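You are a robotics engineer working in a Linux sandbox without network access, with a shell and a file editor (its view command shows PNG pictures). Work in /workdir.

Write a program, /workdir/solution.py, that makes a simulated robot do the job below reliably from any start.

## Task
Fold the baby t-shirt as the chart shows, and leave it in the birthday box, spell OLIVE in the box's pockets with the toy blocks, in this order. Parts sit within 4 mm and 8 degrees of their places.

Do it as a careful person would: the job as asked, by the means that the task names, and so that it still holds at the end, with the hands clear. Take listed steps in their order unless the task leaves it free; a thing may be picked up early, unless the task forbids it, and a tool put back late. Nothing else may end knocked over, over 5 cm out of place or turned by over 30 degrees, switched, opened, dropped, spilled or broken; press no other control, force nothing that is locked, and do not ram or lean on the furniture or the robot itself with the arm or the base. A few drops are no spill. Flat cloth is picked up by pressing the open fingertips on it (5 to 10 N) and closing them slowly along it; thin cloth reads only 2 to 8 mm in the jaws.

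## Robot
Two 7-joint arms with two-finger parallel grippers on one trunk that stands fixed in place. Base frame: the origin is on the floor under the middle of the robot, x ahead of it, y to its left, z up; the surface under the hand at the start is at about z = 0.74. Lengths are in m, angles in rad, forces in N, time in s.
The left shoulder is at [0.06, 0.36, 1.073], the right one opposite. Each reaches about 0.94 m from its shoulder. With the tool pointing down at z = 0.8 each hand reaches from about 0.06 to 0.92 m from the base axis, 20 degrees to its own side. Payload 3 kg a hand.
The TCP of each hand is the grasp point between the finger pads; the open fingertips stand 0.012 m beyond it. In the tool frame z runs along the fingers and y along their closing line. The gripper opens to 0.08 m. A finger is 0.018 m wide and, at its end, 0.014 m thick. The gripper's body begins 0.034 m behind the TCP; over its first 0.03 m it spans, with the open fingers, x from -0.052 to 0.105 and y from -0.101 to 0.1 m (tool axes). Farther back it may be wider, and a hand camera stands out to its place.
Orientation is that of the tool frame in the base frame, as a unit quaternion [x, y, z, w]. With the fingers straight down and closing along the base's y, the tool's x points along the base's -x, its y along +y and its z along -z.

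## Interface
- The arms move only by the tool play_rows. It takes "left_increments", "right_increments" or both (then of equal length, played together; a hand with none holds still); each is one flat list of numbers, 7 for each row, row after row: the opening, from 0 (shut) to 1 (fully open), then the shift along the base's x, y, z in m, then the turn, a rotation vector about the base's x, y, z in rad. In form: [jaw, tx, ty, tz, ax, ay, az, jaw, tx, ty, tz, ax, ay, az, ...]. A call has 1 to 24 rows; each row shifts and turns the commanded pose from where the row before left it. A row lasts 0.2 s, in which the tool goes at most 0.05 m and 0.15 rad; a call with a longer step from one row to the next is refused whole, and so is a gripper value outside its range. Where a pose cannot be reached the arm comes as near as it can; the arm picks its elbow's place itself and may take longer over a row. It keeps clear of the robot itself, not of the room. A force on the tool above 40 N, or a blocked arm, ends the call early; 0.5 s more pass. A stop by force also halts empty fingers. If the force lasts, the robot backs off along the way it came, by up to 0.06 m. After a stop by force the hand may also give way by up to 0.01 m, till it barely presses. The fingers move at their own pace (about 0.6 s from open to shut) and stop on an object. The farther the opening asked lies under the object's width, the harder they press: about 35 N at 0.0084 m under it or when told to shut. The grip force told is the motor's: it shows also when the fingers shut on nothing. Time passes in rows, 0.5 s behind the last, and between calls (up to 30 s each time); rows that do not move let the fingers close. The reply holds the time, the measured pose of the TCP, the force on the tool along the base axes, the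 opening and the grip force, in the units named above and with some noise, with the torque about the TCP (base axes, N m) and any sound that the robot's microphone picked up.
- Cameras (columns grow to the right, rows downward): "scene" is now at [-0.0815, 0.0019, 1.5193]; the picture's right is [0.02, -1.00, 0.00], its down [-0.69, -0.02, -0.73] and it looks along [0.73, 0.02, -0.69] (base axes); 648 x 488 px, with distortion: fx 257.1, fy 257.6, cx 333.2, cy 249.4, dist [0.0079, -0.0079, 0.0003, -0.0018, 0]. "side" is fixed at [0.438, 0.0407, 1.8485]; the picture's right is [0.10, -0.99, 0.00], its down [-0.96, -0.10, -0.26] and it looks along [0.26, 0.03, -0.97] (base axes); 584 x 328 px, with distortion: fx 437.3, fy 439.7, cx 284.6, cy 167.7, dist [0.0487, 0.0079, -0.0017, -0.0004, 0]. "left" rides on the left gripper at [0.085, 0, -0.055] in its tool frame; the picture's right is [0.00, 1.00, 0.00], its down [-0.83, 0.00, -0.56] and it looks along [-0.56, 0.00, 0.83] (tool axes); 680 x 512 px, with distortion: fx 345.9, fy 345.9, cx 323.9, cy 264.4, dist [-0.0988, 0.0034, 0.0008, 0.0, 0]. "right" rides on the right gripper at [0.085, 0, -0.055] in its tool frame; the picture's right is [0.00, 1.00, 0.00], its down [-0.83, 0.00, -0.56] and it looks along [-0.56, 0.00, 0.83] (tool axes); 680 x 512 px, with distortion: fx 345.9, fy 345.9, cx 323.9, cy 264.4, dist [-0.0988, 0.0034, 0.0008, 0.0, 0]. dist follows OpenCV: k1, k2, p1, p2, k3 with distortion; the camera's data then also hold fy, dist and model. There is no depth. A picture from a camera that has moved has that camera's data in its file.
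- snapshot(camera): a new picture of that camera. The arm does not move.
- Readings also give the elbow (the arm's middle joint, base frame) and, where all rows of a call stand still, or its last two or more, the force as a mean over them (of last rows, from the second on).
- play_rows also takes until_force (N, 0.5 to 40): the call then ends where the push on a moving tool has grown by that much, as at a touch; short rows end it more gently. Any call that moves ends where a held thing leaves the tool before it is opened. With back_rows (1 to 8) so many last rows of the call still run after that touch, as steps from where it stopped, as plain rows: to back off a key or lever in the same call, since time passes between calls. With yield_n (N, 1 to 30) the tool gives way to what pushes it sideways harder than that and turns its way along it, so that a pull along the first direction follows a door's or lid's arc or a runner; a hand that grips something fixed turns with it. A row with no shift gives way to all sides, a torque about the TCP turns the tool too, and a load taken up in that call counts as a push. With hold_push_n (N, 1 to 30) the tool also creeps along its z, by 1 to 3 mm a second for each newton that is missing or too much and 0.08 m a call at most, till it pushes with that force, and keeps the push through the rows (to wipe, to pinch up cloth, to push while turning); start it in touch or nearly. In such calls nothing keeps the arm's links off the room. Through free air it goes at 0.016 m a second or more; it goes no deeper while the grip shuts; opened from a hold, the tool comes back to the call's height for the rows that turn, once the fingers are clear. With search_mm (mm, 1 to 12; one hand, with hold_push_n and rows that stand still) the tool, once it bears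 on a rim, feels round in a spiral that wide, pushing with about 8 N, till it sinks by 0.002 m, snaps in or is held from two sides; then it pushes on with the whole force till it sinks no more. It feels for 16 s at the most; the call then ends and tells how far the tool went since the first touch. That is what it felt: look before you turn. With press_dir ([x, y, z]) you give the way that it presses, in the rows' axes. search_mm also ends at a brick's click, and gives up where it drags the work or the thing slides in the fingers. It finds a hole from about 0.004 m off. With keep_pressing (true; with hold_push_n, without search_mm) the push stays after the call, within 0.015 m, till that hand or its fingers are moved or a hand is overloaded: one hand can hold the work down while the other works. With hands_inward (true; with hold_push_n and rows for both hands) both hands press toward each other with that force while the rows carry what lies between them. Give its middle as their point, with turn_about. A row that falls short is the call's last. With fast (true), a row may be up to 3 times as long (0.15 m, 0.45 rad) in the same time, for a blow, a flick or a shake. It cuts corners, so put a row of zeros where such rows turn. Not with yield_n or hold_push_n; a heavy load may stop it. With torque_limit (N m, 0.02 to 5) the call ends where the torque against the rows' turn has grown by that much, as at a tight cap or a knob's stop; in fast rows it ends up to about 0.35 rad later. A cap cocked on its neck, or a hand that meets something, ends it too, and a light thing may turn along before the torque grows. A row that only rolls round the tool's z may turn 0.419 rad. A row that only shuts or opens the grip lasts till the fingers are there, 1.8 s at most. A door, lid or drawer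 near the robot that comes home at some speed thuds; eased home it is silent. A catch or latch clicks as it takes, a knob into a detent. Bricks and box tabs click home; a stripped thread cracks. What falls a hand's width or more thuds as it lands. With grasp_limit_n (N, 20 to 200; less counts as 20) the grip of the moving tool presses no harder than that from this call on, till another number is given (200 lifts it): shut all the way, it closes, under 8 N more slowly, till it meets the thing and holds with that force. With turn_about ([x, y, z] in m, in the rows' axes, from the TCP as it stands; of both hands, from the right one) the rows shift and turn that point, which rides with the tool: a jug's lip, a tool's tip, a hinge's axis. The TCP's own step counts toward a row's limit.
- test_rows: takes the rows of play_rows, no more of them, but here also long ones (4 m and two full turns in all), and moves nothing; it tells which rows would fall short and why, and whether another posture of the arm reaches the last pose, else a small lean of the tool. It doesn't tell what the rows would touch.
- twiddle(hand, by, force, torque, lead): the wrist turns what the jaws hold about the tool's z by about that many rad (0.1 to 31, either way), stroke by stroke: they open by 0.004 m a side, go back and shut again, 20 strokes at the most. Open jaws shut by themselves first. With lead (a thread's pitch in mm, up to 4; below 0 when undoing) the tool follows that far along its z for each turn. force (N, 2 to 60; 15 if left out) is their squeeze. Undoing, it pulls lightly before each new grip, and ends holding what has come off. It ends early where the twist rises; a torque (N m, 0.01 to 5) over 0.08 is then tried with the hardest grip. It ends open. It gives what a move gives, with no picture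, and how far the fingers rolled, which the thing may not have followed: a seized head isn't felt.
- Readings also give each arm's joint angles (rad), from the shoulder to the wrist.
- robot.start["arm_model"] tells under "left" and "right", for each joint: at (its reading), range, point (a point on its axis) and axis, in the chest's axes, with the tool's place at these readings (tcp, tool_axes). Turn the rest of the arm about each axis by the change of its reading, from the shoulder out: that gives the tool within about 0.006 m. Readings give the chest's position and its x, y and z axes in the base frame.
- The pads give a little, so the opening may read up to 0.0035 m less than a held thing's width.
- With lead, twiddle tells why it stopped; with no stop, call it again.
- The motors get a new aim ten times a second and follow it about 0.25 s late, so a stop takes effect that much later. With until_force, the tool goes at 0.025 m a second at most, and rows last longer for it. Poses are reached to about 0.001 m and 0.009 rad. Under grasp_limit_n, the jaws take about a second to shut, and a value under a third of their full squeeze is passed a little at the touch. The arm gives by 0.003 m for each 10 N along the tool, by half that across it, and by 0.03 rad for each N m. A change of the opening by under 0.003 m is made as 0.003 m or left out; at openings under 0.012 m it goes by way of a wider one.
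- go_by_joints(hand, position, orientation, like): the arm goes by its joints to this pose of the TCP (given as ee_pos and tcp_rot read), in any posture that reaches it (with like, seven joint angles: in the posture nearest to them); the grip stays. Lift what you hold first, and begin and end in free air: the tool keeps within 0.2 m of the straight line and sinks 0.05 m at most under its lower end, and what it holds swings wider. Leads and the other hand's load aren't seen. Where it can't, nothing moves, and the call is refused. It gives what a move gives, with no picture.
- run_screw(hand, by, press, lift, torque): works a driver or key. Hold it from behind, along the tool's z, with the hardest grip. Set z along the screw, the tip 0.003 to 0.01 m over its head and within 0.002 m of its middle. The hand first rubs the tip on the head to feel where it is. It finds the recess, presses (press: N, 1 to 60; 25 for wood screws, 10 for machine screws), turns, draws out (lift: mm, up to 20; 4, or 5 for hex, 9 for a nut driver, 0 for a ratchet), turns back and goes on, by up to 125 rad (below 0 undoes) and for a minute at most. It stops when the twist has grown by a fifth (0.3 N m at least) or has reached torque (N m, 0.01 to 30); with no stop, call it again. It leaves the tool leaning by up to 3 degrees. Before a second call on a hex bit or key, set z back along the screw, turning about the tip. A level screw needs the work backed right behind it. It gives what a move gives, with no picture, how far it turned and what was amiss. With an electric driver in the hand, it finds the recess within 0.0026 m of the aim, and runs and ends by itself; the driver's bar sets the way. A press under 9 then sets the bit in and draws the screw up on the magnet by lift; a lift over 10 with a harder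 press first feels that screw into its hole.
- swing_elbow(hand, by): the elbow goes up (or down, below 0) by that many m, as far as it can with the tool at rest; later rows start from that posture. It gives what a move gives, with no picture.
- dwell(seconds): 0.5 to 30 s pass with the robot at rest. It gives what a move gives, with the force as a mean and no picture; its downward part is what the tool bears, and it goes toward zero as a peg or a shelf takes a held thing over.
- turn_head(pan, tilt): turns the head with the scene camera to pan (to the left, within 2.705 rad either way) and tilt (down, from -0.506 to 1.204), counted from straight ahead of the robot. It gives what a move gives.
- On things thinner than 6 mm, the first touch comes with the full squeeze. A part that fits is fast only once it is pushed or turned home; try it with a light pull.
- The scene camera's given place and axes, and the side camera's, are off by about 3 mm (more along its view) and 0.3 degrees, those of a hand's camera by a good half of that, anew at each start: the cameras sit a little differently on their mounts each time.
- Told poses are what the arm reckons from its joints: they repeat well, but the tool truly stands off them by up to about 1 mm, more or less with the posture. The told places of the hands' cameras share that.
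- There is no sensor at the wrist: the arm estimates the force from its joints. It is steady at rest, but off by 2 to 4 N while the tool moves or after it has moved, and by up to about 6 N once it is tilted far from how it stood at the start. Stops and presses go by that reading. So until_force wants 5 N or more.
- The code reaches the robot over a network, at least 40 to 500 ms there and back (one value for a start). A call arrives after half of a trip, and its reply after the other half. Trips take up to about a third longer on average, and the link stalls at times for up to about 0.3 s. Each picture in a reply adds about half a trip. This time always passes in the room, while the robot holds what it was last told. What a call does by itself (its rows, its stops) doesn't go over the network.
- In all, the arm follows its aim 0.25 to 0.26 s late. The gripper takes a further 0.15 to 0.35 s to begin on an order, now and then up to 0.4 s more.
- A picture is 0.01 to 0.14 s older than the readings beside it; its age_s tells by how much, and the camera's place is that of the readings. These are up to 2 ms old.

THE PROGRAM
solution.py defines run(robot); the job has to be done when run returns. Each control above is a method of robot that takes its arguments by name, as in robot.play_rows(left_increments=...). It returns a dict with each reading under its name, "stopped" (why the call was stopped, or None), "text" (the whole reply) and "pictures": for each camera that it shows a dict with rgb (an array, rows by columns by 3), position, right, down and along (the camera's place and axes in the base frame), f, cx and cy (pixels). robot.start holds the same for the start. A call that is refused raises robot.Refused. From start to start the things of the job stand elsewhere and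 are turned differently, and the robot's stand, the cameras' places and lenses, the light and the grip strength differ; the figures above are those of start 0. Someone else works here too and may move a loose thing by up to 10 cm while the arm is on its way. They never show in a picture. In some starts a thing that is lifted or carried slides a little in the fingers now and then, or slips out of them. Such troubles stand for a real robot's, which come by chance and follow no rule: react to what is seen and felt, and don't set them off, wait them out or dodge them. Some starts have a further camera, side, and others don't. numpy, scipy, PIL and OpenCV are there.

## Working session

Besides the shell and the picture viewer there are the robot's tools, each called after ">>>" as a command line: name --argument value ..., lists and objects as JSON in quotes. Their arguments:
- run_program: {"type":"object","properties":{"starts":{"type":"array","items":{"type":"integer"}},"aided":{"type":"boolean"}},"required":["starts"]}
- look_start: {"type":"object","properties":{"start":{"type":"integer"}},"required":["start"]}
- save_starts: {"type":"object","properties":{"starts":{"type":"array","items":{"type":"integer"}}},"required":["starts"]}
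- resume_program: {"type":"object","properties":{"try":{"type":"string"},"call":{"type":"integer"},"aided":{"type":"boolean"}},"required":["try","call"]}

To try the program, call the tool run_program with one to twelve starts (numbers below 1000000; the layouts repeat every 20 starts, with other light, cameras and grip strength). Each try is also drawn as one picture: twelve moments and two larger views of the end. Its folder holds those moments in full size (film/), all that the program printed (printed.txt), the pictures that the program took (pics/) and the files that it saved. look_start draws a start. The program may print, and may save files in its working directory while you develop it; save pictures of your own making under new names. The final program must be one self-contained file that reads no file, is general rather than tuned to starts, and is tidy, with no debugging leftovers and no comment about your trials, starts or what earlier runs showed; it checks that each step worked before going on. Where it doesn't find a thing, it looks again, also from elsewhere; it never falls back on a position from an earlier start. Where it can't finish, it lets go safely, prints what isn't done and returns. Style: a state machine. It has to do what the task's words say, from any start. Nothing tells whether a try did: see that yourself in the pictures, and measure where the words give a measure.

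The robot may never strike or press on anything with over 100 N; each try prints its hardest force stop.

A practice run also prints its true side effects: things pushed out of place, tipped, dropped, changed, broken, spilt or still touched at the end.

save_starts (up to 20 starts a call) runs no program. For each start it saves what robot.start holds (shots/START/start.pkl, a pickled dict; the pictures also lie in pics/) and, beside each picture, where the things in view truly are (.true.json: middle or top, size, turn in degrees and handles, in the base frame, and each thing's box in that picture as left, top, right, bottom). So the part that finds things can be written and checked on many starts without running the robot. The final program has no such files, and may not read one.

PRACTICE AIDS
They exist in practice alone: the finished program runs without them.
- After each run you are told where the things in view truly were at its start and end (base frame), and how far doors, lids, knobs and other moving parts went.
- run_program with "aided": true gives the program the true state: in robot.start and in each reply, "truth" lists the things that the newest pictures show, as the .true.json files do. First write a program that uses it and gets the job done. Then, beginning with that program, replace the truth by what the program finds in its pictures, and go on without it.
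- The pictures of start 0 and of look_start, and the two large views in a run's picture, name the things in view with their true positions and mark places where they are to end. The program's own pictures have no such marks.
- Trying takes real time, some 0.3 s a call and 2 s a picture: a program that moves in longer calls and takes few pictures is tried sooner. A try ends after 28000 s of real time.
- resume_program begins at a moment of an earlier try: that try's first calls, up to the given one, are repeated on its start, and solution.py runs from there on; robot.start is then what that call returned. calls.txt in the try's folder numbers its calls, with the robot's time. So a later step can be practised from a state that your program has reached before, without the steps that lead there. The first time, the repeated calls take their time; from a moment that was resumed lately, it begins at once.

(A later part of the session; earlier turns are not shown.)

```bash
cd /workdir && cat src/b_shirt_vision.py src/c_box_vision.py; cat wrap_shirt.py exp017.py mk.sh; cat lg.py seq.py fin.py o.py
```

```text
# ---------------------------------------------------------------- seeing the shirt

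# The flat shirt's left half: u runs from the hem to the collar, whose tips lie at u = 0.
SHIRT_HALF = np.array([[-0.012, 0.0], [-0.008, 0.028], [0.0, 0.042], [-0.022, 0.075], [-0.073, 0.205],
                       [-0.146, 0.172], [-0.141, 0.131], [-0.340, 0.124], [-0.340, 0.0]])
SHIRT_LENGTH, HEM_HALF = 0.34, 0.124


def along_polygon(corners, spacing=0.005):
    return np.concatenate([np.linspace(a, b, int(np.linalg.norm(b - a) / spacing) + 1, endpoint=False)
                           for a, b in zip(corners, corners[1:])])


SHIRT_EDGE = np.concatenate([along_polygon(SHIRT_HALF), along_polygon(SHIRT_HALF * [1, -1])])


def shirt_outline(picture, near, z, pixel=0.001, half=0.33):
    view = TopView(picture, z, near, half, pixel)
    teal = (view.g - view.r > 0.07) & (np.abs(view.b - view.g) < 0.065)
    outlines = view.outlines(opened(teal, 3), 0.008)
    return outlines[0] if outlines else None


def table_edge(picture, y):
    """The x at which the wood begins, or None."""
    view = TopView(picture, TABLE, (0.55, y), (0.2, 0.25), 0.002)
    wood = (view.r - view.b > 0.035) & (view.r > view.g)
    floor = view.seen & (view.b > view.r - 0.01) & (view.g - view.r < 0.05)
    steps = np.array([(wood[k:k + 6].mean(0) * floor[k - 6:k].mean(0)).mean() for k in range(6, len(wood) - 6)])
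    return view.places[6 + np.argmax(steps), 0, 0] if steps.max() > 0.15 else None


def fit_shirt(outline, edge, template, guesses):
    """Lays the flat shirt's edge on an outline; gives its frame and the share of the edge that fits."""
    tree = cKDTree(outline)

    def misses(x):
        points = Frame(x[:2], x[2]).world(template)
        return np.where(points[:, 0] > edge + 0.005, tree.query(points)[0], 0.004)

    def share(x):
        on_table = Frame(x[:2], x[2]).world(template)[:, 0] > edge + 0.005
        return (misses(x)[on_table] < 0.007).sum() / max(on_table.sum(), 0.7 * len(template))

    fits = []
    for guess in guesses:
        x = np.array([*guess.origin, guess.angle])
        for scale in (0.02, 0.003):
            x = least_squares(misses, x, loss="cauchy", f_scale=scale, x_scale=[0.01, 0.01, 3],
                              diff_step=1e-3, max_nfev=25).x
        fits.append(x)
    best = max(fits, key=share)
    return Frame(best[:2], best[2]), share(best)


def reach_at(points, u, side, band=0.004):
    """How far an outline (in a frame's axes) reaches to one side at a given u."""
    near = points[np.abs(points[:, 0] - u) < band]
    if not len(near):
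        raise Trouble("the shirt is shorter than it should be")
    return (side * near[:, 1]).max()


def end_at(points, v, side):
    """How far an outline (in a frame's axes) reaches ahead (side 1) or back (-1) at a given v."""
    return side * reach_at(points[:, ::-1], v, side)


def fit_band(outline, angle, trim=(0.02, 0.04)):
    """The frame of a band of cloth that runs about along angle, with its origin in the middle."""
    frame = Frame(middle_of(outline), angle)
    for _ in range(3):
        points = frame.local(outline)
        stations = np.linspace(points[:, 0].min() + trim[0], points[:, 0].max() - trim[1], 20)
        middles = [(reach_at(points, u, 1) - reach_at(points, u, -1)) / 2 for u in stations]
        slope, offset = np.polyfit(stations, middles, 1)
        frame = Frame(frame.world([0, offset]), frame.angle + np.degrees(np.arctan(slope)))
    return frame




def widths_of(points):
    """A band's widths from its shoulders to its other end."""
    stations = np.linspace(points[:, 0].max() - 0.04, points[:, 0].min() + 0.015, 7)
    return np.array([reach_at(points, u, 1) + reach_at(points, u, -1) for u in stations])
# ---------------------------------------------------------------- seeing the box

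# The box's frame has its origin in the middle pocket; u points from the box's front to its back.
BOX_MIDDLE, BOX_FRONT, BOX_BACK, BOX_SIDE = -0.116, -0.267, 0.035, 0.126
BOX_FLOOR, RIM, POCKET_FLOOR = 0.744, 0.772, 0.762
POCKETS = np.array([[0.0, 0.096 - 0.048 * k] for k in range(5)])
POCKET = 0.033


def square(side, count=8):
    """Points on a square's sides, clear of its corners."""
    line = np.stack([np.full(count, side / 2), np.linspace(-0.012, 0.012, count)], -1)
    return np.concatenate([turned(line, a) for a in (0, 90, 180, 270)])


def pink_places(picture, near, half, pixel):
    view = TopView(picture, RIM, near, half, pixel, blur=0.7)
    pink = (view.r - view.g > 0.035) & (view.r - view.g < 0.17) & (view.b - view.g > -0.012) & (view.r > view.b)
    count, labels, stats, _ = cv2.connectedComponentsWithStats(closed(pink, 5).astype(np.uint8))
    long_ones = [k for k in range(1, count) if stats[k, 2:4].max() * pixel > 0.09]
    return view.places[np.isin(labels, long_ones) & pink]


def fit_pockets(picture, guess, which, shift, pixel):
    """The box's frame from the rims of some pockets, and how clearly they showed."""
    view = TopView(picture, RIM, guess.origin, 0.15, pixel)
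    gap = 2 * pixel
    points = np.concatenate([POCKETS[k] + square(POCKET + side * gap) for side in (1, -1) for k in which])
    weights = np.repeat([2, -2], len(points) // 2) / len(points)
    green = np.where(view.seen, view.image[..., 1], np.median(view.image[..., 1]))
    return view.best_frame(np.log(green + 10), points, weights, guess, shift, 2.0)


def find_box(picture, near, empty=range(5)):
    """The box's frame, in a picture taken from above it; or None."""
    pink = pink_places(picture, near, 0.28, 0.001)
    if len(pink) < 500:
        return None
    angle = wrapped(cv2.minAreaRect(pink.astype(np.float32))[2], 0, 90)
    low, high = np.percentile(turned(pink, -angle), (0.5, 99.5), axis=0)
    if abs(high[1] - low[1] - 2 * BOX_SIDE - 0.008) > 0.015:
        return None
    frame = Frame(turned([low[0] - BOX_FRONT + 0.004, (low[1] + high[1]) / 2], angle), angle)
    if not len(empty):
        return frame
    frame, clearness = fit_pockets(picture, frame, empty, 0.008, 0.001)
    return frame if clearness > 0.08 else None


def rough_box(picture):
    """The box's frame to within a few centimetres, from afar; or None."""
    pink = pink_places(picture, (0.73, -0.1), (0.22, 0.65), 0.003)
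    if len(pink) < 30:
        return None
    pink = pink[np.abs(pink[:, 1] - np.median(pink[:, 1])) < 2.2 * BOX_SIDE]
    return Frame((pink[:, 0].min() - BOX_FRONT + 0.02, (pink[:, 1].min() + pink[:, 1].max()) / 2), 0)


# ---- experiment wrapper
import time, traceback, builtins
_log=open('log.txt','w')
np.set_printoptions(precision=4,suppress=True,linewidth=200)
def print(*a):
    _log.write(' '.join(f'{x:.4f}' if isinstance(x,float) else str(x) for x in a)+'\n'); _log.flush()
IDS= {0: [0.6577, -0.0452, 1.0077], 1: [0.6605, -0.153, 1.0781], 2: [0.5659, -0.1448, 1.0394], 3: [0.5265, -0.13, 1.0866], 4: [0.5378, -0.1067, 1.015], 5: [0.6299, -0.1142, 1.0629], 6: [0.6469, -0.1997, 1.0478], 7: [0.5886, -0.1674, 1.0523], 8: [0.6442, -0.1307, 1.0904], 9: [0.5019, -0.229, 1.0721], 10: [0.4821, -0.0498, 1.0445], 11: [0.6222, -0.1398, 1.0833], 12: [0.6463, -0.1083, 1.0255], 13: [0.5315, -0.1118, 1.0808], 14: [0.6714, -0.1139, 1.0905], 15: [0.48, -0.0727, 1.0371], 16: [0.6711, -0.1308, 1.0329], 17: [0.4089, -0.039, 1.0803], 18: [0.5803, -0.1012, 1.0886], 19: [0.5134, -0.0854, 0.9853]}
SHIRT_LOG=True
def sid(robot):
    p=np.array(robot.start['right_ee_pos'])
    return min(IDS,key=lambda k:np.linalg.norm(p-IDS[k]))
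class Spy:
    def __init__(s,robot): s.r=robot; s.start=robot.start; s.Refused=robot.Refused; s.truth=None; s.last=robot.start; s.n=0
    def __getattr__(s,n):
        def f(**k):
            r=getattr(s.r,n)(**k); s.n+=1
            try:
                if 'left_ee_pos' in r: s.last=r
                if r.get('stopped') and 'as much as was asked' not in r['stopped']: print('    STOP',s.n,r['stopped'][:110])
                if r.get('truth'):
                    s.truth=r['truth']
                    if n=='snapshot' and k['camera']!='scene':
                        for t in r['truth']:
                            if 'block' in t['name'] and np.linalg.norm(np.array(t['centre'][:2])-s.last[k['camera']+'_ee_pos'][:2])<0.04: print('      tb',t['name'][:3],t['centre'],t['yaw']+90,t['tilt'])
                            if 'birth' in t['name'] and 'centre' in t and k['camera']=='right': print('      tbox',t.get('centre'),t.get('yaw'))
                            if 'shirt' in t['name'] and SHIRT_LOG: print('      truth',{k:t[k] for k in ('top_z','own_corners','lies_open','neck') if k in t})
            except Exception as e: print('spy',repr(e))
            return r
        return f
IDS.update({29:[0.5908, -0.3212, 1.0407],49:[0.5285, -0.2181, 1.0253]})
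V={0:dict(),1:dict(RESPREAD=(0.26,0.08,0.075,0.3)),2:dict(RESPREAD=(0.28,0.07,0.06,0.3),SLEEVE_SHIFT=0.0),3:dict(SLEEVE_SHIFT=0.024),
   4:dict(RESPREAD=(0.27,0.07,0.06,0.32),FAR_LINES=(0.076,0.075)),5:dict(RESPREAD=(0.265,0.07,0.07,0.32),SLEEVE_SHIFT=0.02),6:dict(RESPREAD=(0.27,0.08,0.08,0.3),FAR_LINES=(0.074,0.075)),
   8:dict(SLEEVE_SHIFT=0.0,FOLD_INSET=0.002),10:dict(RESPREAD=(0.26,0.07,0.06,0.3),END_LEAN=25),
   9:dict(),29:dict(FOLD_INSET=0.0,FOLD_OPENING=0.25),49:dict(FOLD_INSET=0.01,FOLD_OPENING=0.3,END_LEAN=30)}
_run=run
def run(robot):
    k=sid(robot); t0=time.time()
    print('exp',k,V[k])
    for n,v in V[k].items(): setattr(FoldShirt,n,v)
    _run(Spy(robot))
    print('real',time.time()-t0)
#!/bin/bash
# mk.sh extra files...
cd /workdir
python3 - "$@" <<'P'
import glob,sys
parts=[open(f).read().strip('\n') for f in sorted(glob.glob('src/*.py'))]
open('vis.py','w').write('\n\n\n'.join(parts)+'\n')
open('solution.py','w').write('\n\n\n'.join(parts+[open(f).read().strip('\n') for f in sys.argv[1:]])+'\n')
P
import sys,re,o
# lg.py run starts regex
run,S,pat=sys.argv[1:4]
for d in o.runs(run):
    k=d.split('start')[-1]
    if S!='all' and k not in S.split(','): continue
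    print('==',k)
    for l in open(d+'/log.txt'):
        if re.search(pat,l):
            l=l.replace('array','').replace('np.float64',''); l=re.sub(r'(\d\.\d{3})\d+',r'\1',l); l=re.sub(r'\s+',' ',l); print(' ',l[:230])
import o,sys,cv2,numpy as np
# seq.py run scale starts maxcols [first]
run,sc=sys.argv[1],float(sys.argv[2]); S=sys.argv[3]; n=int(sys.argv[4]); a=int(sys.argv[5]) if len(sys.argv)>5 else 0
ims=[]
for d in o.runs(run):
    k=d.split('start')[-1]
    if S!='all' and k not in S.split(','): continue
    fs=[f for f in o.pics(d) if 'scene' not in f][a:a+n]; row=[]
    for f in fs:
        c=o.load(f); y=-0.33 if c['position'][1]<-0.2 else 0.0
        row.append(o.lab(o.ortho(c,x0=0.47,x1=0.92,y0=-0.2+y,y1=0.27+y,res=0.001/sc,z=0.748,grid=sc>0.7),k+' '+f.split('/')[-1][:3]))
    ims+=row+[np.zeros((5,5,3),np.uint8)]*(n-len(row))
o.mont(ims,n if n>1 else 4)
import o,sys,cv2,numpy as np
# fin.py run pattern index [res] : one ortho picture per start around the box
run,pat,idx=sys.argv[1],sys.argv[2],int(sys.argv[3]); res=float(sys.argv[4]) if len(sys.argv)>4 else 0.0007
ims=[]
for d in o.runs(run):
    k=d.split('start')[-1]; fs=o.pics(d,'*'+pat)
    if not fs: continue
    c=o.load(fs[idx]); y=-0.2 if int(k)%20==9 else 0
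    ims.append(o.lab(o.ortho(c,x0=0.55,x1=0.89,y0=-0.45+y,y1=-0.15+y,res=res,z=0.758),k))
o.mont(ims,4)
import cv2,numpy as np,sys,glob,os,json
def load(f):
    c=json.load(open(f[:-4]+'.json')); c={k:(np.array(v) if isinstance(v,list) else v) for k,v in c.items()}
    c['rgb']=cv2.imread(f)[:,:,::-1].copy(); return c
def project(c,P):
    d=P-c['position']; z=d@c['along']; z=np.maximum(z,1e-3); x=d@c['right']/z; y=d@c['down']/z
    k1,k2,p1,p2,k3=c['dist']; r2=np.minimum(x*x+y*y,2.5); g=1+k1*r2+k2*r2*r2
    return np.stack([c['cx']+c['f']*(x*g+2*p1*x*y+p2*(r2+2*x*x)),c['cy']+c['fy']*(y*g+p1*(r2+2*y*y)+2*p2*x*y)],-1)
def ortho(c,x0=0.48,x1=0.98,y0=-0.22,y1=0.3,res=0.001,z=0.744,grid=True):
    X,Y=np.meshgrid(np.arange(x1,x0,-res),np.arange(y1,y0,-res),indexing='ij')
    uv=project(c,np.stack([X,Y,np.full_like(X,z)],-1)).astype(np.float32)
    im=cv2.remap(c['rgb'][:,:,::-1],uv[...,0],uv[...,1],cv2.INTER_CUBIC)
    if grid:
        for x in np.arange(np.ceil(x0*20)/20,x1,0.05):
            for y in np.arange(np.ceil(y0*20)/20,y1,0.05):
                cv2.circle(im,(int(round((y1-y)/res)),int(round((x1-x)/res))),1,(0,0,255),-1)
        for x in np.arange(np.ceil(x0*10)/10,x1,0.1): cv2.putText(im,f'{x:.1f}',(0,int((x1-x)/res)+4),0,0.4,(0,0,255),1)
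        for y in np.arange(np.ceil(y0*10)/10,y1,0.1): cv2.putText(im,f'{y:.1f}',(int((y1-y)/res)-10,im.shape[0]-4),0,0.4,(0,0,255),1)
    return im
def mont(ims,cols,out='v/a.png',sc=1):
    H=max(i.shape[0] for i in ims);W=max(i.shape[1] for i in ims)
    o=np.zeros((H*((len(ims)+cols-1)//cols),W*cols,3),np.uint8)
    for k,i in enumerate(ims): o[k//cols*H:k//cols*H+i.shape[0],k%cols*W:k%cols*W+i.shape[1]]=i
    cv2.imwrite(out,cv2.resize(o,None,fx=sc,fy=sc,interpolation=cv2.INTER_AREA if sc<1 else cv2.INTER_CUBIC))
def lab(im,t):
    cv2.putText(im,t,(30,16),0,0.55,(0,0,0),3);cv2.putText(im,t,(30,16),0,0.55,(0,255,255),1);return im
def runs(n): return sorted(glob.glob(f'runs/{n}_*'),key=lambda d:int(''.join(ch for ch in d.split('start')[-1] if ch.isdigit()) or 0))
def pics(d,pat='*'): return [f for f in sorted(glob.glob(f'{d}/pics/{pat}.png')) if '/000_' not in f]
def view(f,mode):
    c=load(f)
    if mode=='o': im=ortho(c,**({'y0':-0.42,'y1':0.1} if f.split('/')[1].endswith('start9') else {}))
    else:
        im=c['rgb'][:,:,::-1].copy()
        if 'left' in f or 'right' in f: im=cv2.resize(cv2.rotate(im,cv2.ROTATE_180),(520,392),interpolation=cv2.INTER_AREA)
        elif 'scene' in f:
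            u,v=project(c,np.array([0.68,0.04,0.92])).astype(int); w=int(c['f']*0.4)
            im=cv2.resize(im[max(v-w,0):v+w,max(u-w,0):u+w],(500,500),interpolation=cv2.INTER_CUBIC)
    return lab(im,f.split('/')[1].split('_')[-1]+' '+os.path.basename(f)[:-4])
if __name__=='__main__':
    # o.py run cols scale spec...   spec = pattern:index:mode
    ims=[]
    for d in runs(sys.argv[1]) if not os.path.isdir(sys.argv[1]) else [sys.argv[1]]:
        for sp in sys.argv[4:]:
            pat,idx,mode=sp.split(':'); fs=pics(d,'*'+pat)
            if idx!='a':
                try: fs=[fs[int(idx)]]
                except IndexError: ims.append(np.zeros((10,10,3),np.uint8)); continue
            ims+=[view(f,mode) for f in fs]
    mont(ims,int(sys.argv[2]),sc=float(sys.argv[3]))
```

```bash
cd /workdir && cat src/f_blocks.py; ls; ls runs 2>/dev/null | head
```

```text
# ---------------------------------------------------------------- spelling the name

BELOW_TOP, HOVER, CARRY = 0.005, 0.08, 0.84
UPRIGHT_REACH, FARTHEST, WRIST_RANGE = 0.783, 0.872, 140
BLOCK_OPENING = 0.56
BLOCK_EDGE = along_polygon(BLOCK / 2 * np.array([[1, 1], [1, -1], [-1, -1], [-1, 1], [1, 1]]))
BOX_EDGE = along_polygon(np.array([[BOX_BACK, BOX_SIDE], [BOX_BACK, -BOX_SIDE], [BOX_FRONT, -BOX_SIDE],
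                                   [BOX_FRONT, BOX_SIDE], [BOX_BACK, BOX_SIDE]]))

Grasp = namedtuple("Grasp", "hand pose opening")


def wrist_twist(hand, place, yaw):
    return abs(yaw - easy_yaw(hand, place))


class SpellName(Machine):
    """The left hand brings each block to the middle of the table; the right hand sets it into its pocket."""

    MOST_STEPS, MOST_TROUBLES = 110, 14

    def __init__(self, arms, room):
        super().__init__(arms, room)
        self.blocks = {}
        self.seated = set()
        self.letter = NAME[0]
        self.first_look = room.heap[1] + 0.27

    def rest(self, hand):
        return pose((0.5, min(0.42 * SIDE[hand], self.room.box.origin[1] - 0.1) if hand == "right" else 0.42), 0.98, 0)

    def pocket(self, letter):
        return self.room.box.world(POCKETS[NAME.index(letter)])

    # -- planning

    def obstacles(self, letter):
        """Points on the edges of all that stands as high as the fingertips when they take this block."""
        tips = self.blocks[letter].top - BELOW_TOP - 0.014
        edges = [b.frame.world(BLOCK_EDGE) for n, b in self.blocks.items() if n != letter and b.top > tips]
        return np.concatenate(edges + [self.room.box.world(BOX_EDGE) if RIM > tips else np.full((1, 2), 9.0)])

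    def clearance(self, letter, grasp):
        """The gap between the things around and the open fingers, or the body of a leaning hand."""
        u, v = Frame(grasp.pose[:2], grasp.pose[3]).local(self.obstacles(letter)).T
        gap = np.maximum(np.abs(u) - 0.012, np.abs(v) - grasp.opening * FULL_OPENING / 2 - 0.018).min()
        if np.linalg.norm(grasp.pose[4:]) > 15:
            gap = min(gap, np.maximum(np.abs(u - 0.075) - 0.055, np.abs(v) - 0.105).min())
        return gap

    def upright_grasp(self, letter, hand, angle):
        """The grasp from straight above, turned by an angle from the block's letter."""
        block = self.blocks[letter]
        yaw = wrapped(block.frame.angle + angle, easy_yaw(hand, block.frame.origin))
        return Grasp(hand, pose(block.frame.origin, block.top - BELOW_TOP, yaw), BLOCK_OPENING)

    def far_grasp(self, letter, hand):
        """The grasp with the arm stretched out; the jaws turn the block square as they shut."""
        frame = self.blocks[letter].frame
        back = SHOULDER[hand][:2] - frame.origin
        short = np.clip(np.linalg.norm(back) - FARTHEST, 0.0, 0.016)
        yaw = wrapped(angle_of(back), easy_yaw(hand, frame.origin))
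        width = BLOCK * np.abs(heading(yaw - frame.angle)).sum()
        place = frame.origin + short * unit(back)
        return Grasp(hand, in_reach(hand, pose(place, ON_TABLE - 0.007, yaw)), (width + 0.014) / FULL_OPENING)

    def best_grasp(self, letter, turn=0.0):
        """The grasp with room for the fingers, and for the wrist to turn the block by so much."""
        block = self.blocks[letter]
        hand = min(HANDS, key=lambda h: distance_from(h, block.frame.origin))
        if distance_from(hand, block.frame.origin) > UPRIGHT_REACH and block.top == ON_TABLE:
            return self.far_grasp(letter, hand)

        def worth(grasp):
            twist = max(wrist_twist(hand, grasp.pose, grasp.pose[3]), wrist_twist(hand, self.middle(), grasp.pose[3] + turn))
            return min(self.clearance(letter, grasp), 0.008) - twist * 2e-5 - 0.1 * (twist > WRIST_RANGE)

        return max((self.upright_grasp(letter, hand, angle) for angle in (0, 90, 180, 270)), key=worth)

    def ready(self, letter):
        """Whether the right hand can take this block as its pocket needs it."""
        block, grasp = self.blocks[letter], self.upright_grasp(letter, "right", 90)
        return (block.letter_up and block.top == ON_TABLE and distance_from("right", grasp.pose) < UPRIGHT_REACH
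                and wrist_twist("right", grasp.pose, grasp.pose[3]) < WRIST_RANGE and self.clearance(letter, grasp) > 0)

    def middle(self):
        return np.array([self.room.edge + 0.14, 0.0])

    def free_spot(self, letter, room):
        """A place that both hands reach, with so much room around it or else the most."""
        spots = [self.middle() + (x, y) for x in np.arange(-0.05, 0.1, 0.01) for y in np.arange(-0.2, 0.2, 0.01)]
        spots = np.array([spot for spot in spots if not over_box(self.room.box, spot)
                          and max(distance_from(h, spot) for h in HANDS) < UPRIGHT_REACH - 0.015])
        taken = [b.frame.world(BLOCK_EDGE) for n, b in self.blocks.items() if n != letter]
        gaps = cKDTree(np.concatenate(taken + [self.room.box.world(BOX_EDGE)])).query(spots)[0]
        return spots[np.argmax(np.minimum(gaps, room) - 0.1 * np.linalg.norm(spots - self.middle(), axis=1))]

    # -- looking

    def visit(self, hand, goal, jaw=None):
        """Takes a hand to a pose, and the other one out of its way."""
        self.arms.rise(HANDS, CARRY)
        other = HANDS[hand == "left"]
        if np.linalg.norm(self.arms.pose(other)[:2] - goal[:2]) < 0.3:
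            self.arms.go(other, self.rest(other), exact=False)
        self.arms.move({hand: [goal], other: [self.rest(other)]}, jaw={hand: jaw})

    def note(self, block):
        letter = block.letter
        if letter in "OI":
            before = self.blocks[letter].frame.angle if letter in self.blocks else self.room.box.angle
            block = block._replace(frame=Frame(block.frame.origin, wrapped(block.frame.angle, before, 180)))
        self.blocks[letter] = block
        print("    saw", letter, block.frame.origin, block.frame.angle, block[2:])

    def look_closely(self, grasp):
        """Looks at the block from above its grasp, and tells whether it lies as was thought."""
        before = self.blocks[self.letter]
        self.visit(grasp.hand, raised(grasp.pose, HOVER), jaw=1.0)
        sightings = find_blocks(self.arms.picture(grasp.hand), self.letter, before.frame.origin, 0.13, self.room.box)
        found = best_sightings(sightings, [b for b in self.blocks.values() if b is not before])
        if not found:
            raise Trouble(f"the {self.letter} is no longer where it was")
        block = found[0]
        self.note(block)
        turn = wrapped(block.frame.angle - before.frame.angle, 0, 360 if block.letter_up else 90)
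        return (np.linalg.norm(block.frame.origin - before.frame.origin) < 0.015 and abs(turn) < 15
                and block.letter_up == before.letter_up)

    def sits_in_pocket(self, picture, letter, slack):
        guess = Frame(self.pocket(letter), self.room.box.angle)
        block = refine_top(picture, match_top(picture, guess, IN_POCKET, letter, 10))
        turn = wrapped(block.frame.angle - guess.angle, 0, 180 if letter in "OI" else 360)
        print("    seat", letter, (block.frame.origin - guess.origin) * 1000, turn, block[2:])
        if not (block.letter_up and block.likeness > 0.72 and abs(turn) < 5
                and np.linalg.norm(block.frame.origin - guess.origin) < slack):
            return False
        self.blocks[letter] = block
        return True

    # -- handling blocks

    def holds_block(self, hand):
        return self.arms.grip(hand) > 5 and 0.024 < self.arms.width(hand) < 0.048

    def take(self, grasp):
        """Grasps the block and lifts it; gives the pose at which it was grasped."""
        hand = grasp.hand
        self.arms.go(hand, raised(grasp.pose, 0.022), jaw=grasp.opening, step=0.02)
        if self.arms.go(hand, grasp.pose, until_force=12):
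            raise Trouble("the fingers came down on something")
        self.arms.set_jaws([hand], 0.0)
        held = self.arms.pose(hand)
        print("    took", (held - grasp.pose) * [1000, 1000, 1000, 1, 1, 1], held[3:], self.arms.width(hand), self.arms.grip(hand))
        if not self.holds_block(hand):
            raise Trouble("the jaws did not shut on a block")
        self.arms.go(hand, at_height(held, max(CARRY, held[2] + 0.05)))
        return held

    def set_down(self, hand, goal):
        self.arms.go(hand, at_height(goal, self.arms.pose(hand)[2]), raised(goal, 0.016))
        if not self.holds_block(hand):
            raise Slipped("the block has left the jaws")
        self.arms.go(hand, raised(goal, -0.003), until_force=6)
        print("    down", self.arms.pose(hand) - goal)
        self.arms.set_jaws([hand], self.arms.width(hand) / FULL_OPENING + 0.2)
        self.arms.rise([hand], CARRY)

    def shift_block(self, turn, room):
        """Carries the block to a free spot and turns it on the way."""
        letter, grasp = self.letter, self.best_grasp(self.letter, turn)
        block, leaning = self.blocks[letter], grasp.pose[4:].any()
        spot = self.free_spot(letter, 0.14 if leaning else room)
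        held = self.take(grasp)
        if leaning:
            turn = wrapped(held[3] - block.frame.angle, 0, 90)
        z = held[2] - (block.top - ON_TABLE)
        self.set_down(grasp.hand, pose(spot, z, held[3] + (0 if leaning else turn), held[4:]))
        self.blocks[letter] = block._replace(frame=Frame(spot, block.frame.angle + turn), top=ON_TABLE)

    def letter_side(self, hand):
        """The way that a tipped block's letter faces; if no side shows it, any side will do."""
        frame = self.blocks[self.letter].frame
        sides = [wrapped(frame.angle + 90 * k, 180) for k in range(4)]
        for first in (0, 2):
            yaw = min((wrapped(sides[first] + 180 + aside, easy_yaw(hand, frame.origin)) for aside in (20, 45, 70)),
                      key=lambda y: max(wrist_twist(hand, frame.origin, y), 125) + 0.01 * abs(wrapped(y - frame.angle - 45, 0, 90)))
            self.visit(hand, pose(frame.origin - 0.025 * heading(yaw), 0.83, yaw), jaw=1.0)
            picture = self.arms.picture(hand)
            for side in sides[first:first + 2]:
                if shows_letter(picture, self.blocks[self.letter], side):
                    return side
        return min(sides, key=lambda side: abs(side - 180))

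    def recover(self, state):
        for hand in filter(self.holds_block, HANDS):
            try:
                self.arms.rise([hand], CARRY)
                self.set_down(hand, pose(self.free_spot(self.letter, 0.07), ON_TABLE - BELOW_TOP, self.arms.pose(hand)[3]))
            except Trouble as trouble:
                print("   ", trouble)
        self.arms.let_go()
        return self.survey

    # -- states

    def survey(self):
        """Finds the box, the blocks that sit in their pockets, and the other blocks."""
        def unsure(letter):
            enough = 0.78 if count > 2 else 0.93
            return letter not in self.seated and (letter not in self.blocks or trust(self.blocks[letter]) < enough)

        self.visit("right", camera_pose(self.room.box.world([BOX_MIDDLE - 0.065, 0]), 1.08, 0, 16), jaw=1.0)
        picture = self.room.look_at_box([k for k, n in enumerate(NAME) if n not in self.seated])
        self.blocks = {}
        self.seated = {n for n in NAME if self.sits_in_pocket(picture, n, 0.006 if n in self.seated else 0.003)}
        seated, sightings = dict(self.blocks), []
        looks = [("left", 0.64, self.first_look, 0), ("right", 0.64, 0.0, 0), ("left", 0.66, 0.55, 0),
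                 ("right", 0.66, -0.6, 0), ("left", 0.75, 0.3, -90), ("right", 0.75, -0.3, 90), None]
        for count, look in enumerate(looks):
            for letter in filter(unsure, NAME):
                sightings += find_blocks(picture, letter, (0.75, picture["position"][1]), (0.24, 0.34), self.room.box)
            self.blocks = dict(seated)
            for block in best_sightings(sightings, seated.values()):
                self.note(block)
            if look is None or not any(map(unsure, NAME)):
                break
            hand, x, y, yaw = look
            self.visit(hand, camera_pose((x, y), 1.1, yaw, 12), jaw=1.0)
            picture = self.arms.picture(hand)
        return self.choose if set(self.blocks) - self.seated else None

    def choose(self):
        """Picks the next letter, or first a block that is in its way."""
        loose = [n for n in NAME if n in self.blocks and n not in self.seated]
        if not loose:
            return self.survey
        strays = [n for n in loose if self.blocks[n].top > ON_TABLE]
        others = sorted((n for n in loose[1:] if not self.ready(n)),
                        key=lambda n: np.linalg.norm(self.blocks[n].frame.origin - self.blocks[loose[0]].frame.origin))
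        free = [n for n in loose[:1] + others if self.ready(n) or self.clearance(n, self.best_grasp(n)) > 0]
        self.letter = (strays + free + loose)[0]
        print("    letter", self.letter)
        block = self.blocks[self.letter]
        if self.ready(self.letter):
            return self.insert
        at_hand = block.top == ON_TABLE and np.linalg.norm(block.frame.origin - self.middle()) < 0.16
        return self.roll if at_hand and not block.letter_up else self.fetch

    def fetch(self):
        """Brings the block to the middle of the table, with its letter upright."""
        def turn():
            block = self.blocks[self.letter]
            return wrapped(self.room.box.angle - block.frame.angle, 0, 360 if block.letter_up else 90)

        if self.look_closely(self.best_grasp(self.letter, turn())):
            self.shift_block(turn(), 0.08)
        return self.choose

    def roll(self):
        """Turns a tipped block's letter toward the robot, and then up."""
        hand = self.best_grasp(self.letter).hand
        if not self.look_closely(self.best_grasp(self.letter)):
            return self.choose
        self.shift_block(180 - self.letter_side(hand), 0.14)
        hand = self.best_grasp(self.letter).hand
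        if not self.look_closely(self.upright_grasp(self.letter, hand, 90 * round((180 - self.blocks[self.letter].frame.angle) / 90))):
            return self.choose
        block = self.blocks[self.letter]
        yaw = wrapped(block.frame.angle, 180, 90) - 360 * (hand == "left")
        grasp = Grasp(hand, pose(block.frame.origin + 0.006 * heading(yaw), 0.763, yaw, 45 * heading(yaw)), BLOCK_OPENING)
        self.arms.go(hand, raised(grasp.pose, 0.06))
        self.take(grasp)
        self.set_down(hand, pose(block.frame.origin, 0.77, yaw, -24 * heading(yaw)))
        return self.survey

    def insert(self):
        """Sets the block into its pocket, and looks whether it sits there."""
        letter, arms = self.letter, self.arms
        if not self.look_closely(self.upright_grasp(letter, "right", 90)):
            return self.choose
        held = self.take(self.upright_grasp(letter, "right", 90))
        in_hand = Frame(held[:2], held[3]).local(self.blocks[letter].frame.origin)[0]
        above_foot = held[2] - TABLE
        yaw = self.room.box.angle + 90
        arms.go("right", pose(self.pocket(letter) + 0.02 * heading(yaw), 0.85, yaw))
        first = NAME.index(letter)
        empty = [k for k in range(first, min(first + 2, len(NAME))) if NAME[k] not in self.seated]
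        box, clearness = fit_pockets(arms.picture("right"), self.room.box, empty, 0.008, 0.0004)
        print("    pockets", box.origin, box.angle, clearness)
        if clearness < 0.1:
            raise Trouble("the pocket is not where it was")
        self.room.box, yaw = box, box.angle + 90
        goal = pose(self.pocket(letter) - in_hand * heading(yaw), RIM + above_foot, yaw)
        lean = in_reach("right", raised(goal, POCKET_FLOOR - RIM))[4:]
        goal = pose(goal[:2] + above_foot * np.radians(lean), goal[2], yaw, lean)
        arms.go("right", at_height(goal, 0.84), raised(goal, 0.009), step=0.02)
        print("    over", (arms.pose("right") - goal) * [1000, 1000, 1000, 1, 1, 1], lean)
        arms.go("right", raised(goal, 0.005))
        print("    over", (arms.pose("right") - goal) * [1000, 1000, 1000, 1, 1, 1])
        arms.go("right", raised(goal, POCKET_FLOOR - RIM), until_force=6)
        print("    touch", (arms.pose("right") - goal) * [1000, 1000, 1000, 1, 1, 1])
        if arms.pose("right")[2] > goal[2] - 0.005:
            arms.set_jaws(["right"], 0.0, 0.0, hold_push_n=8, search_mm=4)
            print("    felt", (arms.pose("right") - goal) * [1000, 1000, 1000, 1, 1, 1], arms.reading["text"][:300])
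        if arms.pose("right")[2] > goal[2] - 0.003:
            raise Trouble("the block does not go into its pocket")
        arms.set_jaws(["right"], 0.52)
        arms.go("right", at_height(arms.pose("right"), 0.82), pose(self.pocket(letter), 0.87, yaw))
        if not self.sits_in_pocket(arms.picture("right"), letter, 0.003):
            raise Trouble("the block does not sit in its pocket")
        self.seated.add(letter)
        return self.choose
bl.py
e_shirt_013.py
e_shirt_016.py
exp009.py
exp010.py
exp013.py
exp014.py
exp016.py
exp017.py
fake.py
fake2.py
fake3.py
fake4.py
fin.py
lg.py
lib0.py
lib1.py
lib2.py
lib3.py
log.txt
m.py
mk.sh
o.py
pics
runs
seq.py
shots
solution.py
src
start0
summ.py
t1.py
t10.py
t2.py
t3.py
t4.py
t5.py
t6.py
t7.py
t8.py
t9.py
tb1.py
tb2.py
tb3.py
tb4.py
tb5.py
tb6.py
tb7.py
ts1.py
v
vis.py
wrap_shirt.py
002_start0
003_start0
004_start0
004_start1
004_start2
004_start3
004_start4
004_start5
005_start0
005_start1
```

```bash
cd /workdir && ls runs/018_start0 runs/018_start0/pics | head -60; python3 lg.py 018 4,9,49 'band|final|truth|laid|pinch|side|flat|missed| s: [a-z_]*$' | cut -c1-260 | head -120
```

```text
runs/018_start0:
calls.txt
film
film.png
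log.txt
pics
printed.txt
solution.py

runs/018_start0/pics:
000_left.json
000_left.png
000_right.json
000_right.png
000_scene.json
000_scene.png
000_side.json
000_side.png
002_left.json
002_left.png
012_left.json
012_left.png
022_left.json
022_left.png
032_left.json
032_left.png
042_left.json
042_left.png
050_left.json
050_left.png
058_left.json
058_left.png
066_left.json
066_left.png
073_left.json
073_left.png
082_left.json
082_left.png
090_left.json
090_left.png
092_right.json
092_right.png
103_right.json
103_right.png
107_right.json
107_right.png
109_left.json
109_left.png
111_left.json
111_left.png
124_right.json
124_right.png
126_right.json
126_right.png
133_right.json
133_right.png
141_right.json
141_right.png
143_left.json
143_left.png
== 4
  0 s: open_heap 
   truth {'top_z': 0.802, 'own_corners': [[0.739, 0.002, 0.742], [0.781, 0.033, 0.762], [0.884, 0.055, 0.743], [0.702, 0.171, 0.741]], 'lies_open': 0.27, 'neck': [0.86, 0.099, 0.748]} 
   pinch {'left': (([ 0.696, 0.159, 0.756, -90. , 0.081, 10.146]), 0.002, 21.7), 'right': (([ 0.741, 0.007, 0.756, 89.918, -0.250, -9.816]), 0.002, 22.5)} 
  21 s: spread 
   truth {'top_z': 0.761, 'own_corners': [[0.785, -0.094, 0.751], [0.573, -0.157, 0.745], [0.508, 0.074, 0.645], [0.806, 0.168, 0.747]], 'lies_open': 0.87, 'neck': [0.598, 0.194, 0.742]} 
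   flat [0.603 0.207] 100.908 0.809 far [0.154 0.195 0.136 0.130 0.127 0.125] 
   pinch {'left': (([ 0.814, 0.158, 0.756, -90.081, 0.412, 9.977]), 0.002, 22.4), 'right': (([ 0.780, -0.087, 0.757 , 89.918, -0.169, -9.897]), 0.002, 21.6)} 
  40 s: spread 
   truth {'top_z': 0.755, 'own_corners': [[0.794, -0.097, 0.746], [0.538, -0.097, 0.751], [0.496, 0.144, 0.678], [0.844, 0.174, 0.745]], 'lies_open': 0.94, 'neck': [0.646, 0.23, 0.742]} 
   flat [0.650 0.243] 92.665 0.995 far [0.155 0.193 0.134 0.132 0.130 0.129 ] 
   side [0.185 0.120] [0.076 0.075] 
   pinch {'left': (([ 0.840, 0.152, 0.757, -87.320, -6.200, 1.477]), 0.002, 22.1), 'right': (([ 0.785, -0.073, 0.754, 92.754, -0. , -0. ]), 0.002, 21.9)} 
  57 s: draw_in 
   truth {'top_z': 0.768, 'own_corners': [[0.694, -0.096, 0.758], [0.543, -0.102, 0.751], [0.497, 0.145, 0.681], [0.618, 0.148, 0.757]], 'lies_open': 0.7, 'neck': [0.65, 0.23, 0.742]} 
   flat [0.656 0.242] 91.847 1.000 far [0.070 0.069 0.072 0.074 0.075 0.072] 
  70 s: draw_in 
   truth {'top_z': 0.768, 'own_corners': [[0.777, -0.096, 0.755], [0.623, -0.11, 0.751], [0.521, 0.135, 0.749], [0.696, 0.144, 0.757]], 'lies_open': 0.77, 'neck': [0.717, 0.228, 0.742]} 
   flat [0.713 0.240] 95.731 0.980 far [0.084 0.083 0.082 0.083 0.082 0.077] 
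   side [0.189 0.117] [0.074 0.074] 
   pinch {'left': (([ 0.534, 0.120, 0.755, -84.323, -0.161, -0.008 ]), 0.001, 22.0), 'right': (([ 0.629, -0.091, 0.754, 95.914, -0.008, 0.161]), 0.002, 21.7)} 
  91 s: turn_strip 
   truth {'top_z': 0.783, 'own_corners': [[0.772, -0.098, 0.756], [0.717, -0.1, 0.757], [0.756, 0.119, 0.765], [0.697, 0.144, 0.755]], 'lies_open': 0.53, 'neck': [0.71, 0.226, 0.742]} 
   band [0.731 0.063] 94.305 length 0.344 widths [0.143 0.150 0.149 0.154 0.154 0.152 0.144] 
  104 s: turn_strip 
   truth {'top_z': 0.782, 'own_corners': [[0.566, -0.043, 0.755], [0.547, 0.008, 0.757], [0.767, 0.041, 0.762], [0.771, 0.104, 0.752]], 'lies_open': 0.54, 'neck': [0.855, 0.115, 0.742]} 
   band [0.700 0.045 ] 22.537 length 0.340 widths [0.144 0.151 0.151 0.156 0.156 0.154 0.148] 
   pinch {'left': (([ 0.539, 0.033, 0.757, -67.603, -3.196, 7.797]), 0.003, 21.9), 'right': (([ 0.578, -0.062, 0.757, 112.651, 3.183, -7.221]), 0.002, 21.8)} 
  124 s: turn_packet 
   truth {'top_z': 0.778, 'own_corners': [[0.8, 0.053, 0.744], [0.773, 0.103, 0.751], [0.708, 0.005, 0.76], [0.709, 0.064, 0.753]], 'lies_open': 0.28, 'neck': [0.793, 0.065, 0.742]} 
   band [0.713 0.039] 20.824 length 0.171 widths [0.158 0.155 0.158 0.156 0.155 0.157 0.156] 
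  141 s: turn_packet 
   truth {'top_z': 0.775, 'own_corners': [[0.562, 0.034, 0.744], [0.566, -0.025, 0.752], [0.667, 0.034, 0.753], [0.638, -0.017, 0.751]], 'lies_open': 0.28, 'neck': [0.563, 0.019, 0.742]} 
   band [0.641 0.005] 174.556 length 0.178 widths [0.164 0.160 0.160 0.158 0.155 0.155 0.155] 
   truth {'top_z': 0.775, 'own_corners': [[0.562, 0.034, 0.744], [0.566, -0.025, 0.752], [0.667, 0.034, 0.753], [0.638, -0.017, 0.751]], 'lies_open': 0.28, 'neck': [0.563, 0.019, 0.742]} 
   pinch {'left': (([ 0.722, 0.050, 0.764, -95.615, 0.824, 10.194]), 0.004, 21.8), 'right': (([ 0.710, -0.052, 0.762, 84.872, -1.176, -9.939]), 0.006, 22.2)} 
   laid {'left': (([ 0.61 , -0.211, 0.769, -90.164, -15.445, 10.274]), 0.002, 22.3), 'right': (([ 0.610, -0.316 , 0.769, 90.492, -15.173, -10.400]), 0.005, 22.1)} 
  168 s: check 
   truth {'top_z': 0.782, 'own_corners': [[0.734, -0.179, 0.747], [0.729, -0.302, 0.747], [0.695, -0.232, 0.762], [0.72, -0.29, 0.761]], 'lies_open': 0.29, 'neck': [0.767, -0.258, 0.746]} 
   final [ 0.680 -0.259] 1.828 length 0.184 widths [0.162 0.170 0.170 0.165 0.158 0.152 0.146] 0.170 
  175 s: survey 
   truth {'top_z': 0.782, 'own_corners': [[0.734, -0.179, 0.747], [0.729, -0.302, 0.747], [0.695, -0.232, 0.762], [0.72, -0.29, 0.761]], 'lies_open': 0.29, 'neck': [0.767, -0.258, 0.746]} 
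   truth {'top_z': 0.782, 'own_corners': [[0.734, -0.179, 0.747], [0.729, -0.302, 0.747], [0.695, -0.232, 0.762], [0.72, -0.29, 0.761]], 'lies_open': 0.29, 'neck': [0.767, -0.258, 0.746]} 
  186 s: choose 
  186 s: fetch 
   truth {'top_z': 0.782, 'own_corners': [[0.734, -0.179, 0.747], [0.729, -0.302, 0.747], [0.695, -0.232, 0.762], [0.72, -0.29, 0.761]], 'lies_open': 0.29, 'neck': [0.767, -0.258, 0.746]} 
  206 s: choose 
  206 s: insert 
   truth {'top_z': 0.782, 'own_corners': [[0.734, -0.179, 0.747], [0.729, -0.302, 0.747], [0.695, -0.232, 0.762], [0.72, -0.29, 0.761]], 'lies_open': 0.29, 'neck': [0.767, -0.258, 0.746]} 
   truth {'top_z': 0.782, 'own_corners': [[0.734, -0.179, 0.747], [0.729, -0.302, 0.747], [0.695, -0.232, 0.762], [0.72, -0.29, 0.761]], 'lies_open': 0.29, 'neck': [0.767, -0.258, 0.746]} 
   truth {'top_z': 0.782, 'own_corners': [[0.734, -0.179, 0.747], [0.729, -0.301, 0.747], [0.695, -0.232, 0.762], [0.72, -0.29, 0.761]], 'lies_open': 0.29, 'neck': [0.767, -0.258, 0.746]} 
  229 s: choose 
  229 s: fetch 
   truth {'top_z': 0.782, 'own_corners': [[0.734, -0.179, 0.747], [0.729, -0.301, 0.747], [0.695, -0.232, 0.762], [0.72, -0.29, 0.761]], 'lies_open': 0.29, 'neck': [0.767, -0.258, 0.746]} 
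  247 s: choose 
  247 s: insert 
   truth {'top_z': 0.782, 'own_corners': [[0.734, -0.179, 0.747], [0.729, -0.301, 0.747], [0.695, -0.232, 0.762], [0.72, -0.29, 0.761]], 'lies_open': 0.29, 'neck': [0.767, -0.258, 0.746]} 
   truth {'top_z': 0.782, 'own_corners': [[0.734, -0.179, 0.747], [0.729, -0.301, 0.747], [0.695, -0.232, 0.762], [0.72, -0.29, 0.761]], 'lies_open': 0.29, 'neck': [0.767, -0.258, 0.746]} 
   truth {'top_z': 0.782, 'own_corners': [[0.734, -0.179, 0.747], [0.729, -0.301, 0.747], [0.695, -0.232, 0.762], [0.72, -0.29, 0.761]], 'lies_open': 0.29, 'neck': [0.767, -0.258, 0.746]} 
  272 s: choose 
  272 s: fetch 
   truth {'top_z': 0.782, 'own_corners': [[0.734, -0.179, 0.747], [0.729, -0.301, 0.747], [0.695, -0.232, 0.762], [0.72, -0.29, 0.761]], 'lies_open': 0.29, 'neck': [0.767, -0.258, 0.746]} 
  279 s: choose 
  279 s: fetch 
   truth {'top_z': 0.782, 'own_corners': [[0.734, -0.179, 0.747], [0.729, -0.301, 0.747], [0.695, -0.232, 0.762], [0.72, -0.29, 0.761]], 'lies_open': 0.29, 'neck': [0.767, -0.258, 0.746]} 
  282 s: choose 
  282 s: fetch 
   truth {'top_z': 0.782, 'own_corners': [[0.734, -0.179, 0.747], [0.729, -0.301, 0.747], [0.695, -0.232, 0.762], [0.72, -0.29, 0.761]], 'lies_open': 0.29, 'neck': [0.767, -0.258, 0.746]} 
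  300 s: choose 
  300 s: insert 
   truth {'top_z': 0.782, 'own_corners': [[0.734, -0.179, 0.747], [0.729, -0.301, 0.747], [0.695, -0.232, 0.762], [0.72, -0.29, 0.761]], 'lies_open': 0.29, 'neck': [0.767, -0.258, 0.746]} 
   truth {'top_z': 0.782, 'own_corners': [[0.734, -0.179, 0.747], [0.729, -0.301, 0.747], [0.695, -0.232, 0.762], [0.72, -0.29, 0.761]], 'lies_open': 0.29, 'neck': [0.767, -0.258, 0.746]} 
   truth {'top_z': 0.782, 'own_corners': [[0.734, -0.179, 0.747], [0.729, -0.301, 0.747], [0.695, -0.232, 0.762], [0.72, -0.29, 0.761]], 'lies_open': 0.29, 'neck': [0.767, -0.258, 0.746]} 
  326 s: choose 
  326 s: fetch 
   truth {'top_z': 0.782, 'own_corners': [[0.734, -0.179, 0.747], [0.729, -0.301, 0.747], [0.695, -0.232, 0.762], [0.72, -0.29, 0.761]], 'lies_open': 0.29, 'neck': [0.767, -0.258, 0.746]} 
  346 s: choose 
  346 s: insert 
   truth {'top_z': 0.782, 'own_corners': [[0.734, -0.179, 0.747], [0.729, -0.301, 0.747], [0.695, -0.232, 0.762], [0.72, -0.29, 0.761]], 'lies_open': 0.29, 'neck': [0.767, -0.258, 0.746]} 
   truth {'top_z': 0.782, 'own_corners': [[0.734, -0.179, 0.747], [0.729, -0.301, 0.747], [0.695, -0.232, 0.762], [0.72, -0.29, 0.761]], 'lies_open': 0.29, 'neck': [0.767, -0.258, 0.746]} 
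   truth {'top_z': 0.782, 'own_corners': [[0.734, -0.179, 0.747], [0.729, -0.301, 0.747], [0.695, -0.232, 0.762], [0.72, -0.29, 0.761]], 'lies_open': 0.29, 'neck': [0.767, -0.258, 0.746]} 
  371 s: choose 
  371 s: fetch 
   truth {'top_z': 0.782, 'own_corners': [[0.734, -0.179, 0.747], [0.729, -0.301, 0.747], [0.695, -0.232, 0.762], [0.72, -0.29, 0.761]], 'lies_open': 0.29, 'neck': [0.767, -0.258, 0.746]} 
  391 s: choose 
  391 s: insert 
   truth {'top_z': 0.782, 'own_corners': [[0.734, -0.179, 0.747], [0.729, -0.301, 0.747], [0.695, -0.232, 0.762], [0.72, -0.29, 0.761]], 'lies_open': 0.29, 'neck': [0.767, -0.258, 0.746]} 
   truth {'top_z': 0.782, 'own_corners': [[0.734, -0.179, 0.747], [0.729, -0.301, 0.747], [0.695, -0.232, 0.762], [0.72, -0.29, 0.761]], 'lies_open': 0.29, 'neck': [0.767, -0.258, 0.746]} 
   truth {'top_z': 0.782, 'own_corners': [[0.734, -0.179, 0.747], [0.729, -0.301, 0.747], [0.695, -0.232, 0.762], [0.72, -0.29, 0.761]], 'lies_open': 0.29, 'neck': [0.767, -0.258, 0.746]} 
  415 s: choose 
  415 s: survey 
   truth {'top_z': 0.782, 'own_corners': [[0.734, -0.179, 0.747], [0.729, -0.301, 0.747], [0.695, -0.232, 0.762], [0.72, -0.29, 0.761]], 'lies_open': 0.29, 'neck': [0.767, -0.258, 0.746]} 
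== 9
  0 s: open_heap 
   truth {'top_z': 0.802, 'own_corners': [[0.739, -0.198, 0.742], [0.78, -0.167, 0.762], [0.884, -0.145, 0.743], [0.702, -0.029, 0.741]], 'lies_open': 0.27, 'neck': [0.86, -0.101, 0.748]} 
   pinch {'left': (([ 0.696, -0.043 , 0.757 , -90.244 , -0.141, 9.736]), 0.001, 39.3), 'right': (([ 0.739, -0.197, 0.757, 90.244 , 0.103 , -10.300]), 0.003, 11.6)} 
  30 s: spread 
   truth {'top_z': 0.755, 'own_corners': [[0.778, -0.244, 0.75], [0.547, -0.32, 0.749], [0.511, -0.094, 0.621], [0.784, 0.023, 0.743]], 'lies_open': 0.86, 'neck': [0.568, 0.031, 0.742]} 
   flat [0.569 0.040] 105.627 0.902 far [0.146 0.200 0.133 0.128 0.126 0.127] 
   side [0.192 0.119] [0.076 0.071] 
   pinch {'left': (([ 0.780, -0.004, 0.756, -74.129, -5.789, 2.793]), 0.001, 40.5), 'right': (([ 0.769, -0.238, 0.755, 105.687, -0.138, -0.182]), 0.002, 39.6)} 
  47 s: draw_in 
   truth {'top_z': 0.766, 'own_corners': [[0.67, -0.275, 0.761], [0.553, -0.32, 0.747], [0.51, -0.095, 0.626], [0.554, -0.056, 0.763]], 'lies_open': 0.62, 'neck': [0.573, 0.031, 0.742]} 
   flat [0.574 0.041] 106.306 0.687 far [0.066 0.065 0.064 0.064 0.060 0.057] 
  57 s: draw_in 
   truth {'top_z': 0.763, 'own_corners': [[0.745, -0.29, 0.757], [0.618, -0.305, 0.748], [0.527, -0.043, 0.745], [0.684, -0.051, 0.758]], 'lies_open': 0.74, 'neck': [0.73, 0.031, 0.742]} 
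   flat [0.723 0.040] 93.082 0.898 far [0.078 0.077 0.075 0.072 0.065 0.065 ] 
   side [0.191 0.116] [0.080 0.087] 
   pinch {'left': (([ 0.538, -0.069, 0.754, -87.245, -0.248, 0.237]), 0.001, 40.8), 'right': (([ 0.624, -0.286, 0.755, 93.240, -0.087, 0.240]), 0.002, 39.9)} 
  71 s: turn_strip 
   truth {'top_z': 0.767, 'own_corners': [[0.737, -0.293, 0.757], [0.691, -0.298, 0.76], [0.765, -0.048, 0.761], [0.685, -0.057, 0.76]], 'lies_open': 0.5, 'neck': [0.717, 0.029, 0.742]} 
   band [ 0.723 -0.148] 90.369 length 0.315 widths [0.141 0.143 0.142 0.142 0.142 0.142 0.144] 
  83 s: turn_strip 
   truth {'top_z': 0.767, 'own_corners': [[0.572, -0.142, 0.757], [0.549, -0.102, 0.754], [0.814, -0.082, 0.754], [0.773, -0.005, 0.755]], 'lies_open': 0.51, 'neck': [0.864, -0.004, 0.742]} 
   band [ 0.712 -0.074] 22.381 length 0.337 widths [0.141 0.144 0.143 0.144 0.144 0.143 0.148 ] 
   pinch {'left': (([ 0.548 , -0.073, 0.792, -67.348, -2.865, 7.285]), 0.0, 29.4), 'right': (([ 0.589, -0.183, 0.777, 112.492, 2.92 , -7.196 ]), 0.0, 30.8)} 
   a pinch missed the cloth 
  97 s: turn_strip 
   truth {'top_z': 0.767, 'own_corners': [[0.572, -0.142, 0.757], [0.549, -0.102, 0.754], [0.814, -0.082, 0.754], [0.773, -0.005, 0.755]], 'lies_open': 0.51, 'neck': [0.864, -0.004, 0.742]} 
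   band [ 0.717 -0.073] 23.637 length 0.338 widths [0.140 0.143 0.143 0.145 0.145 0.144 0.098] 
```

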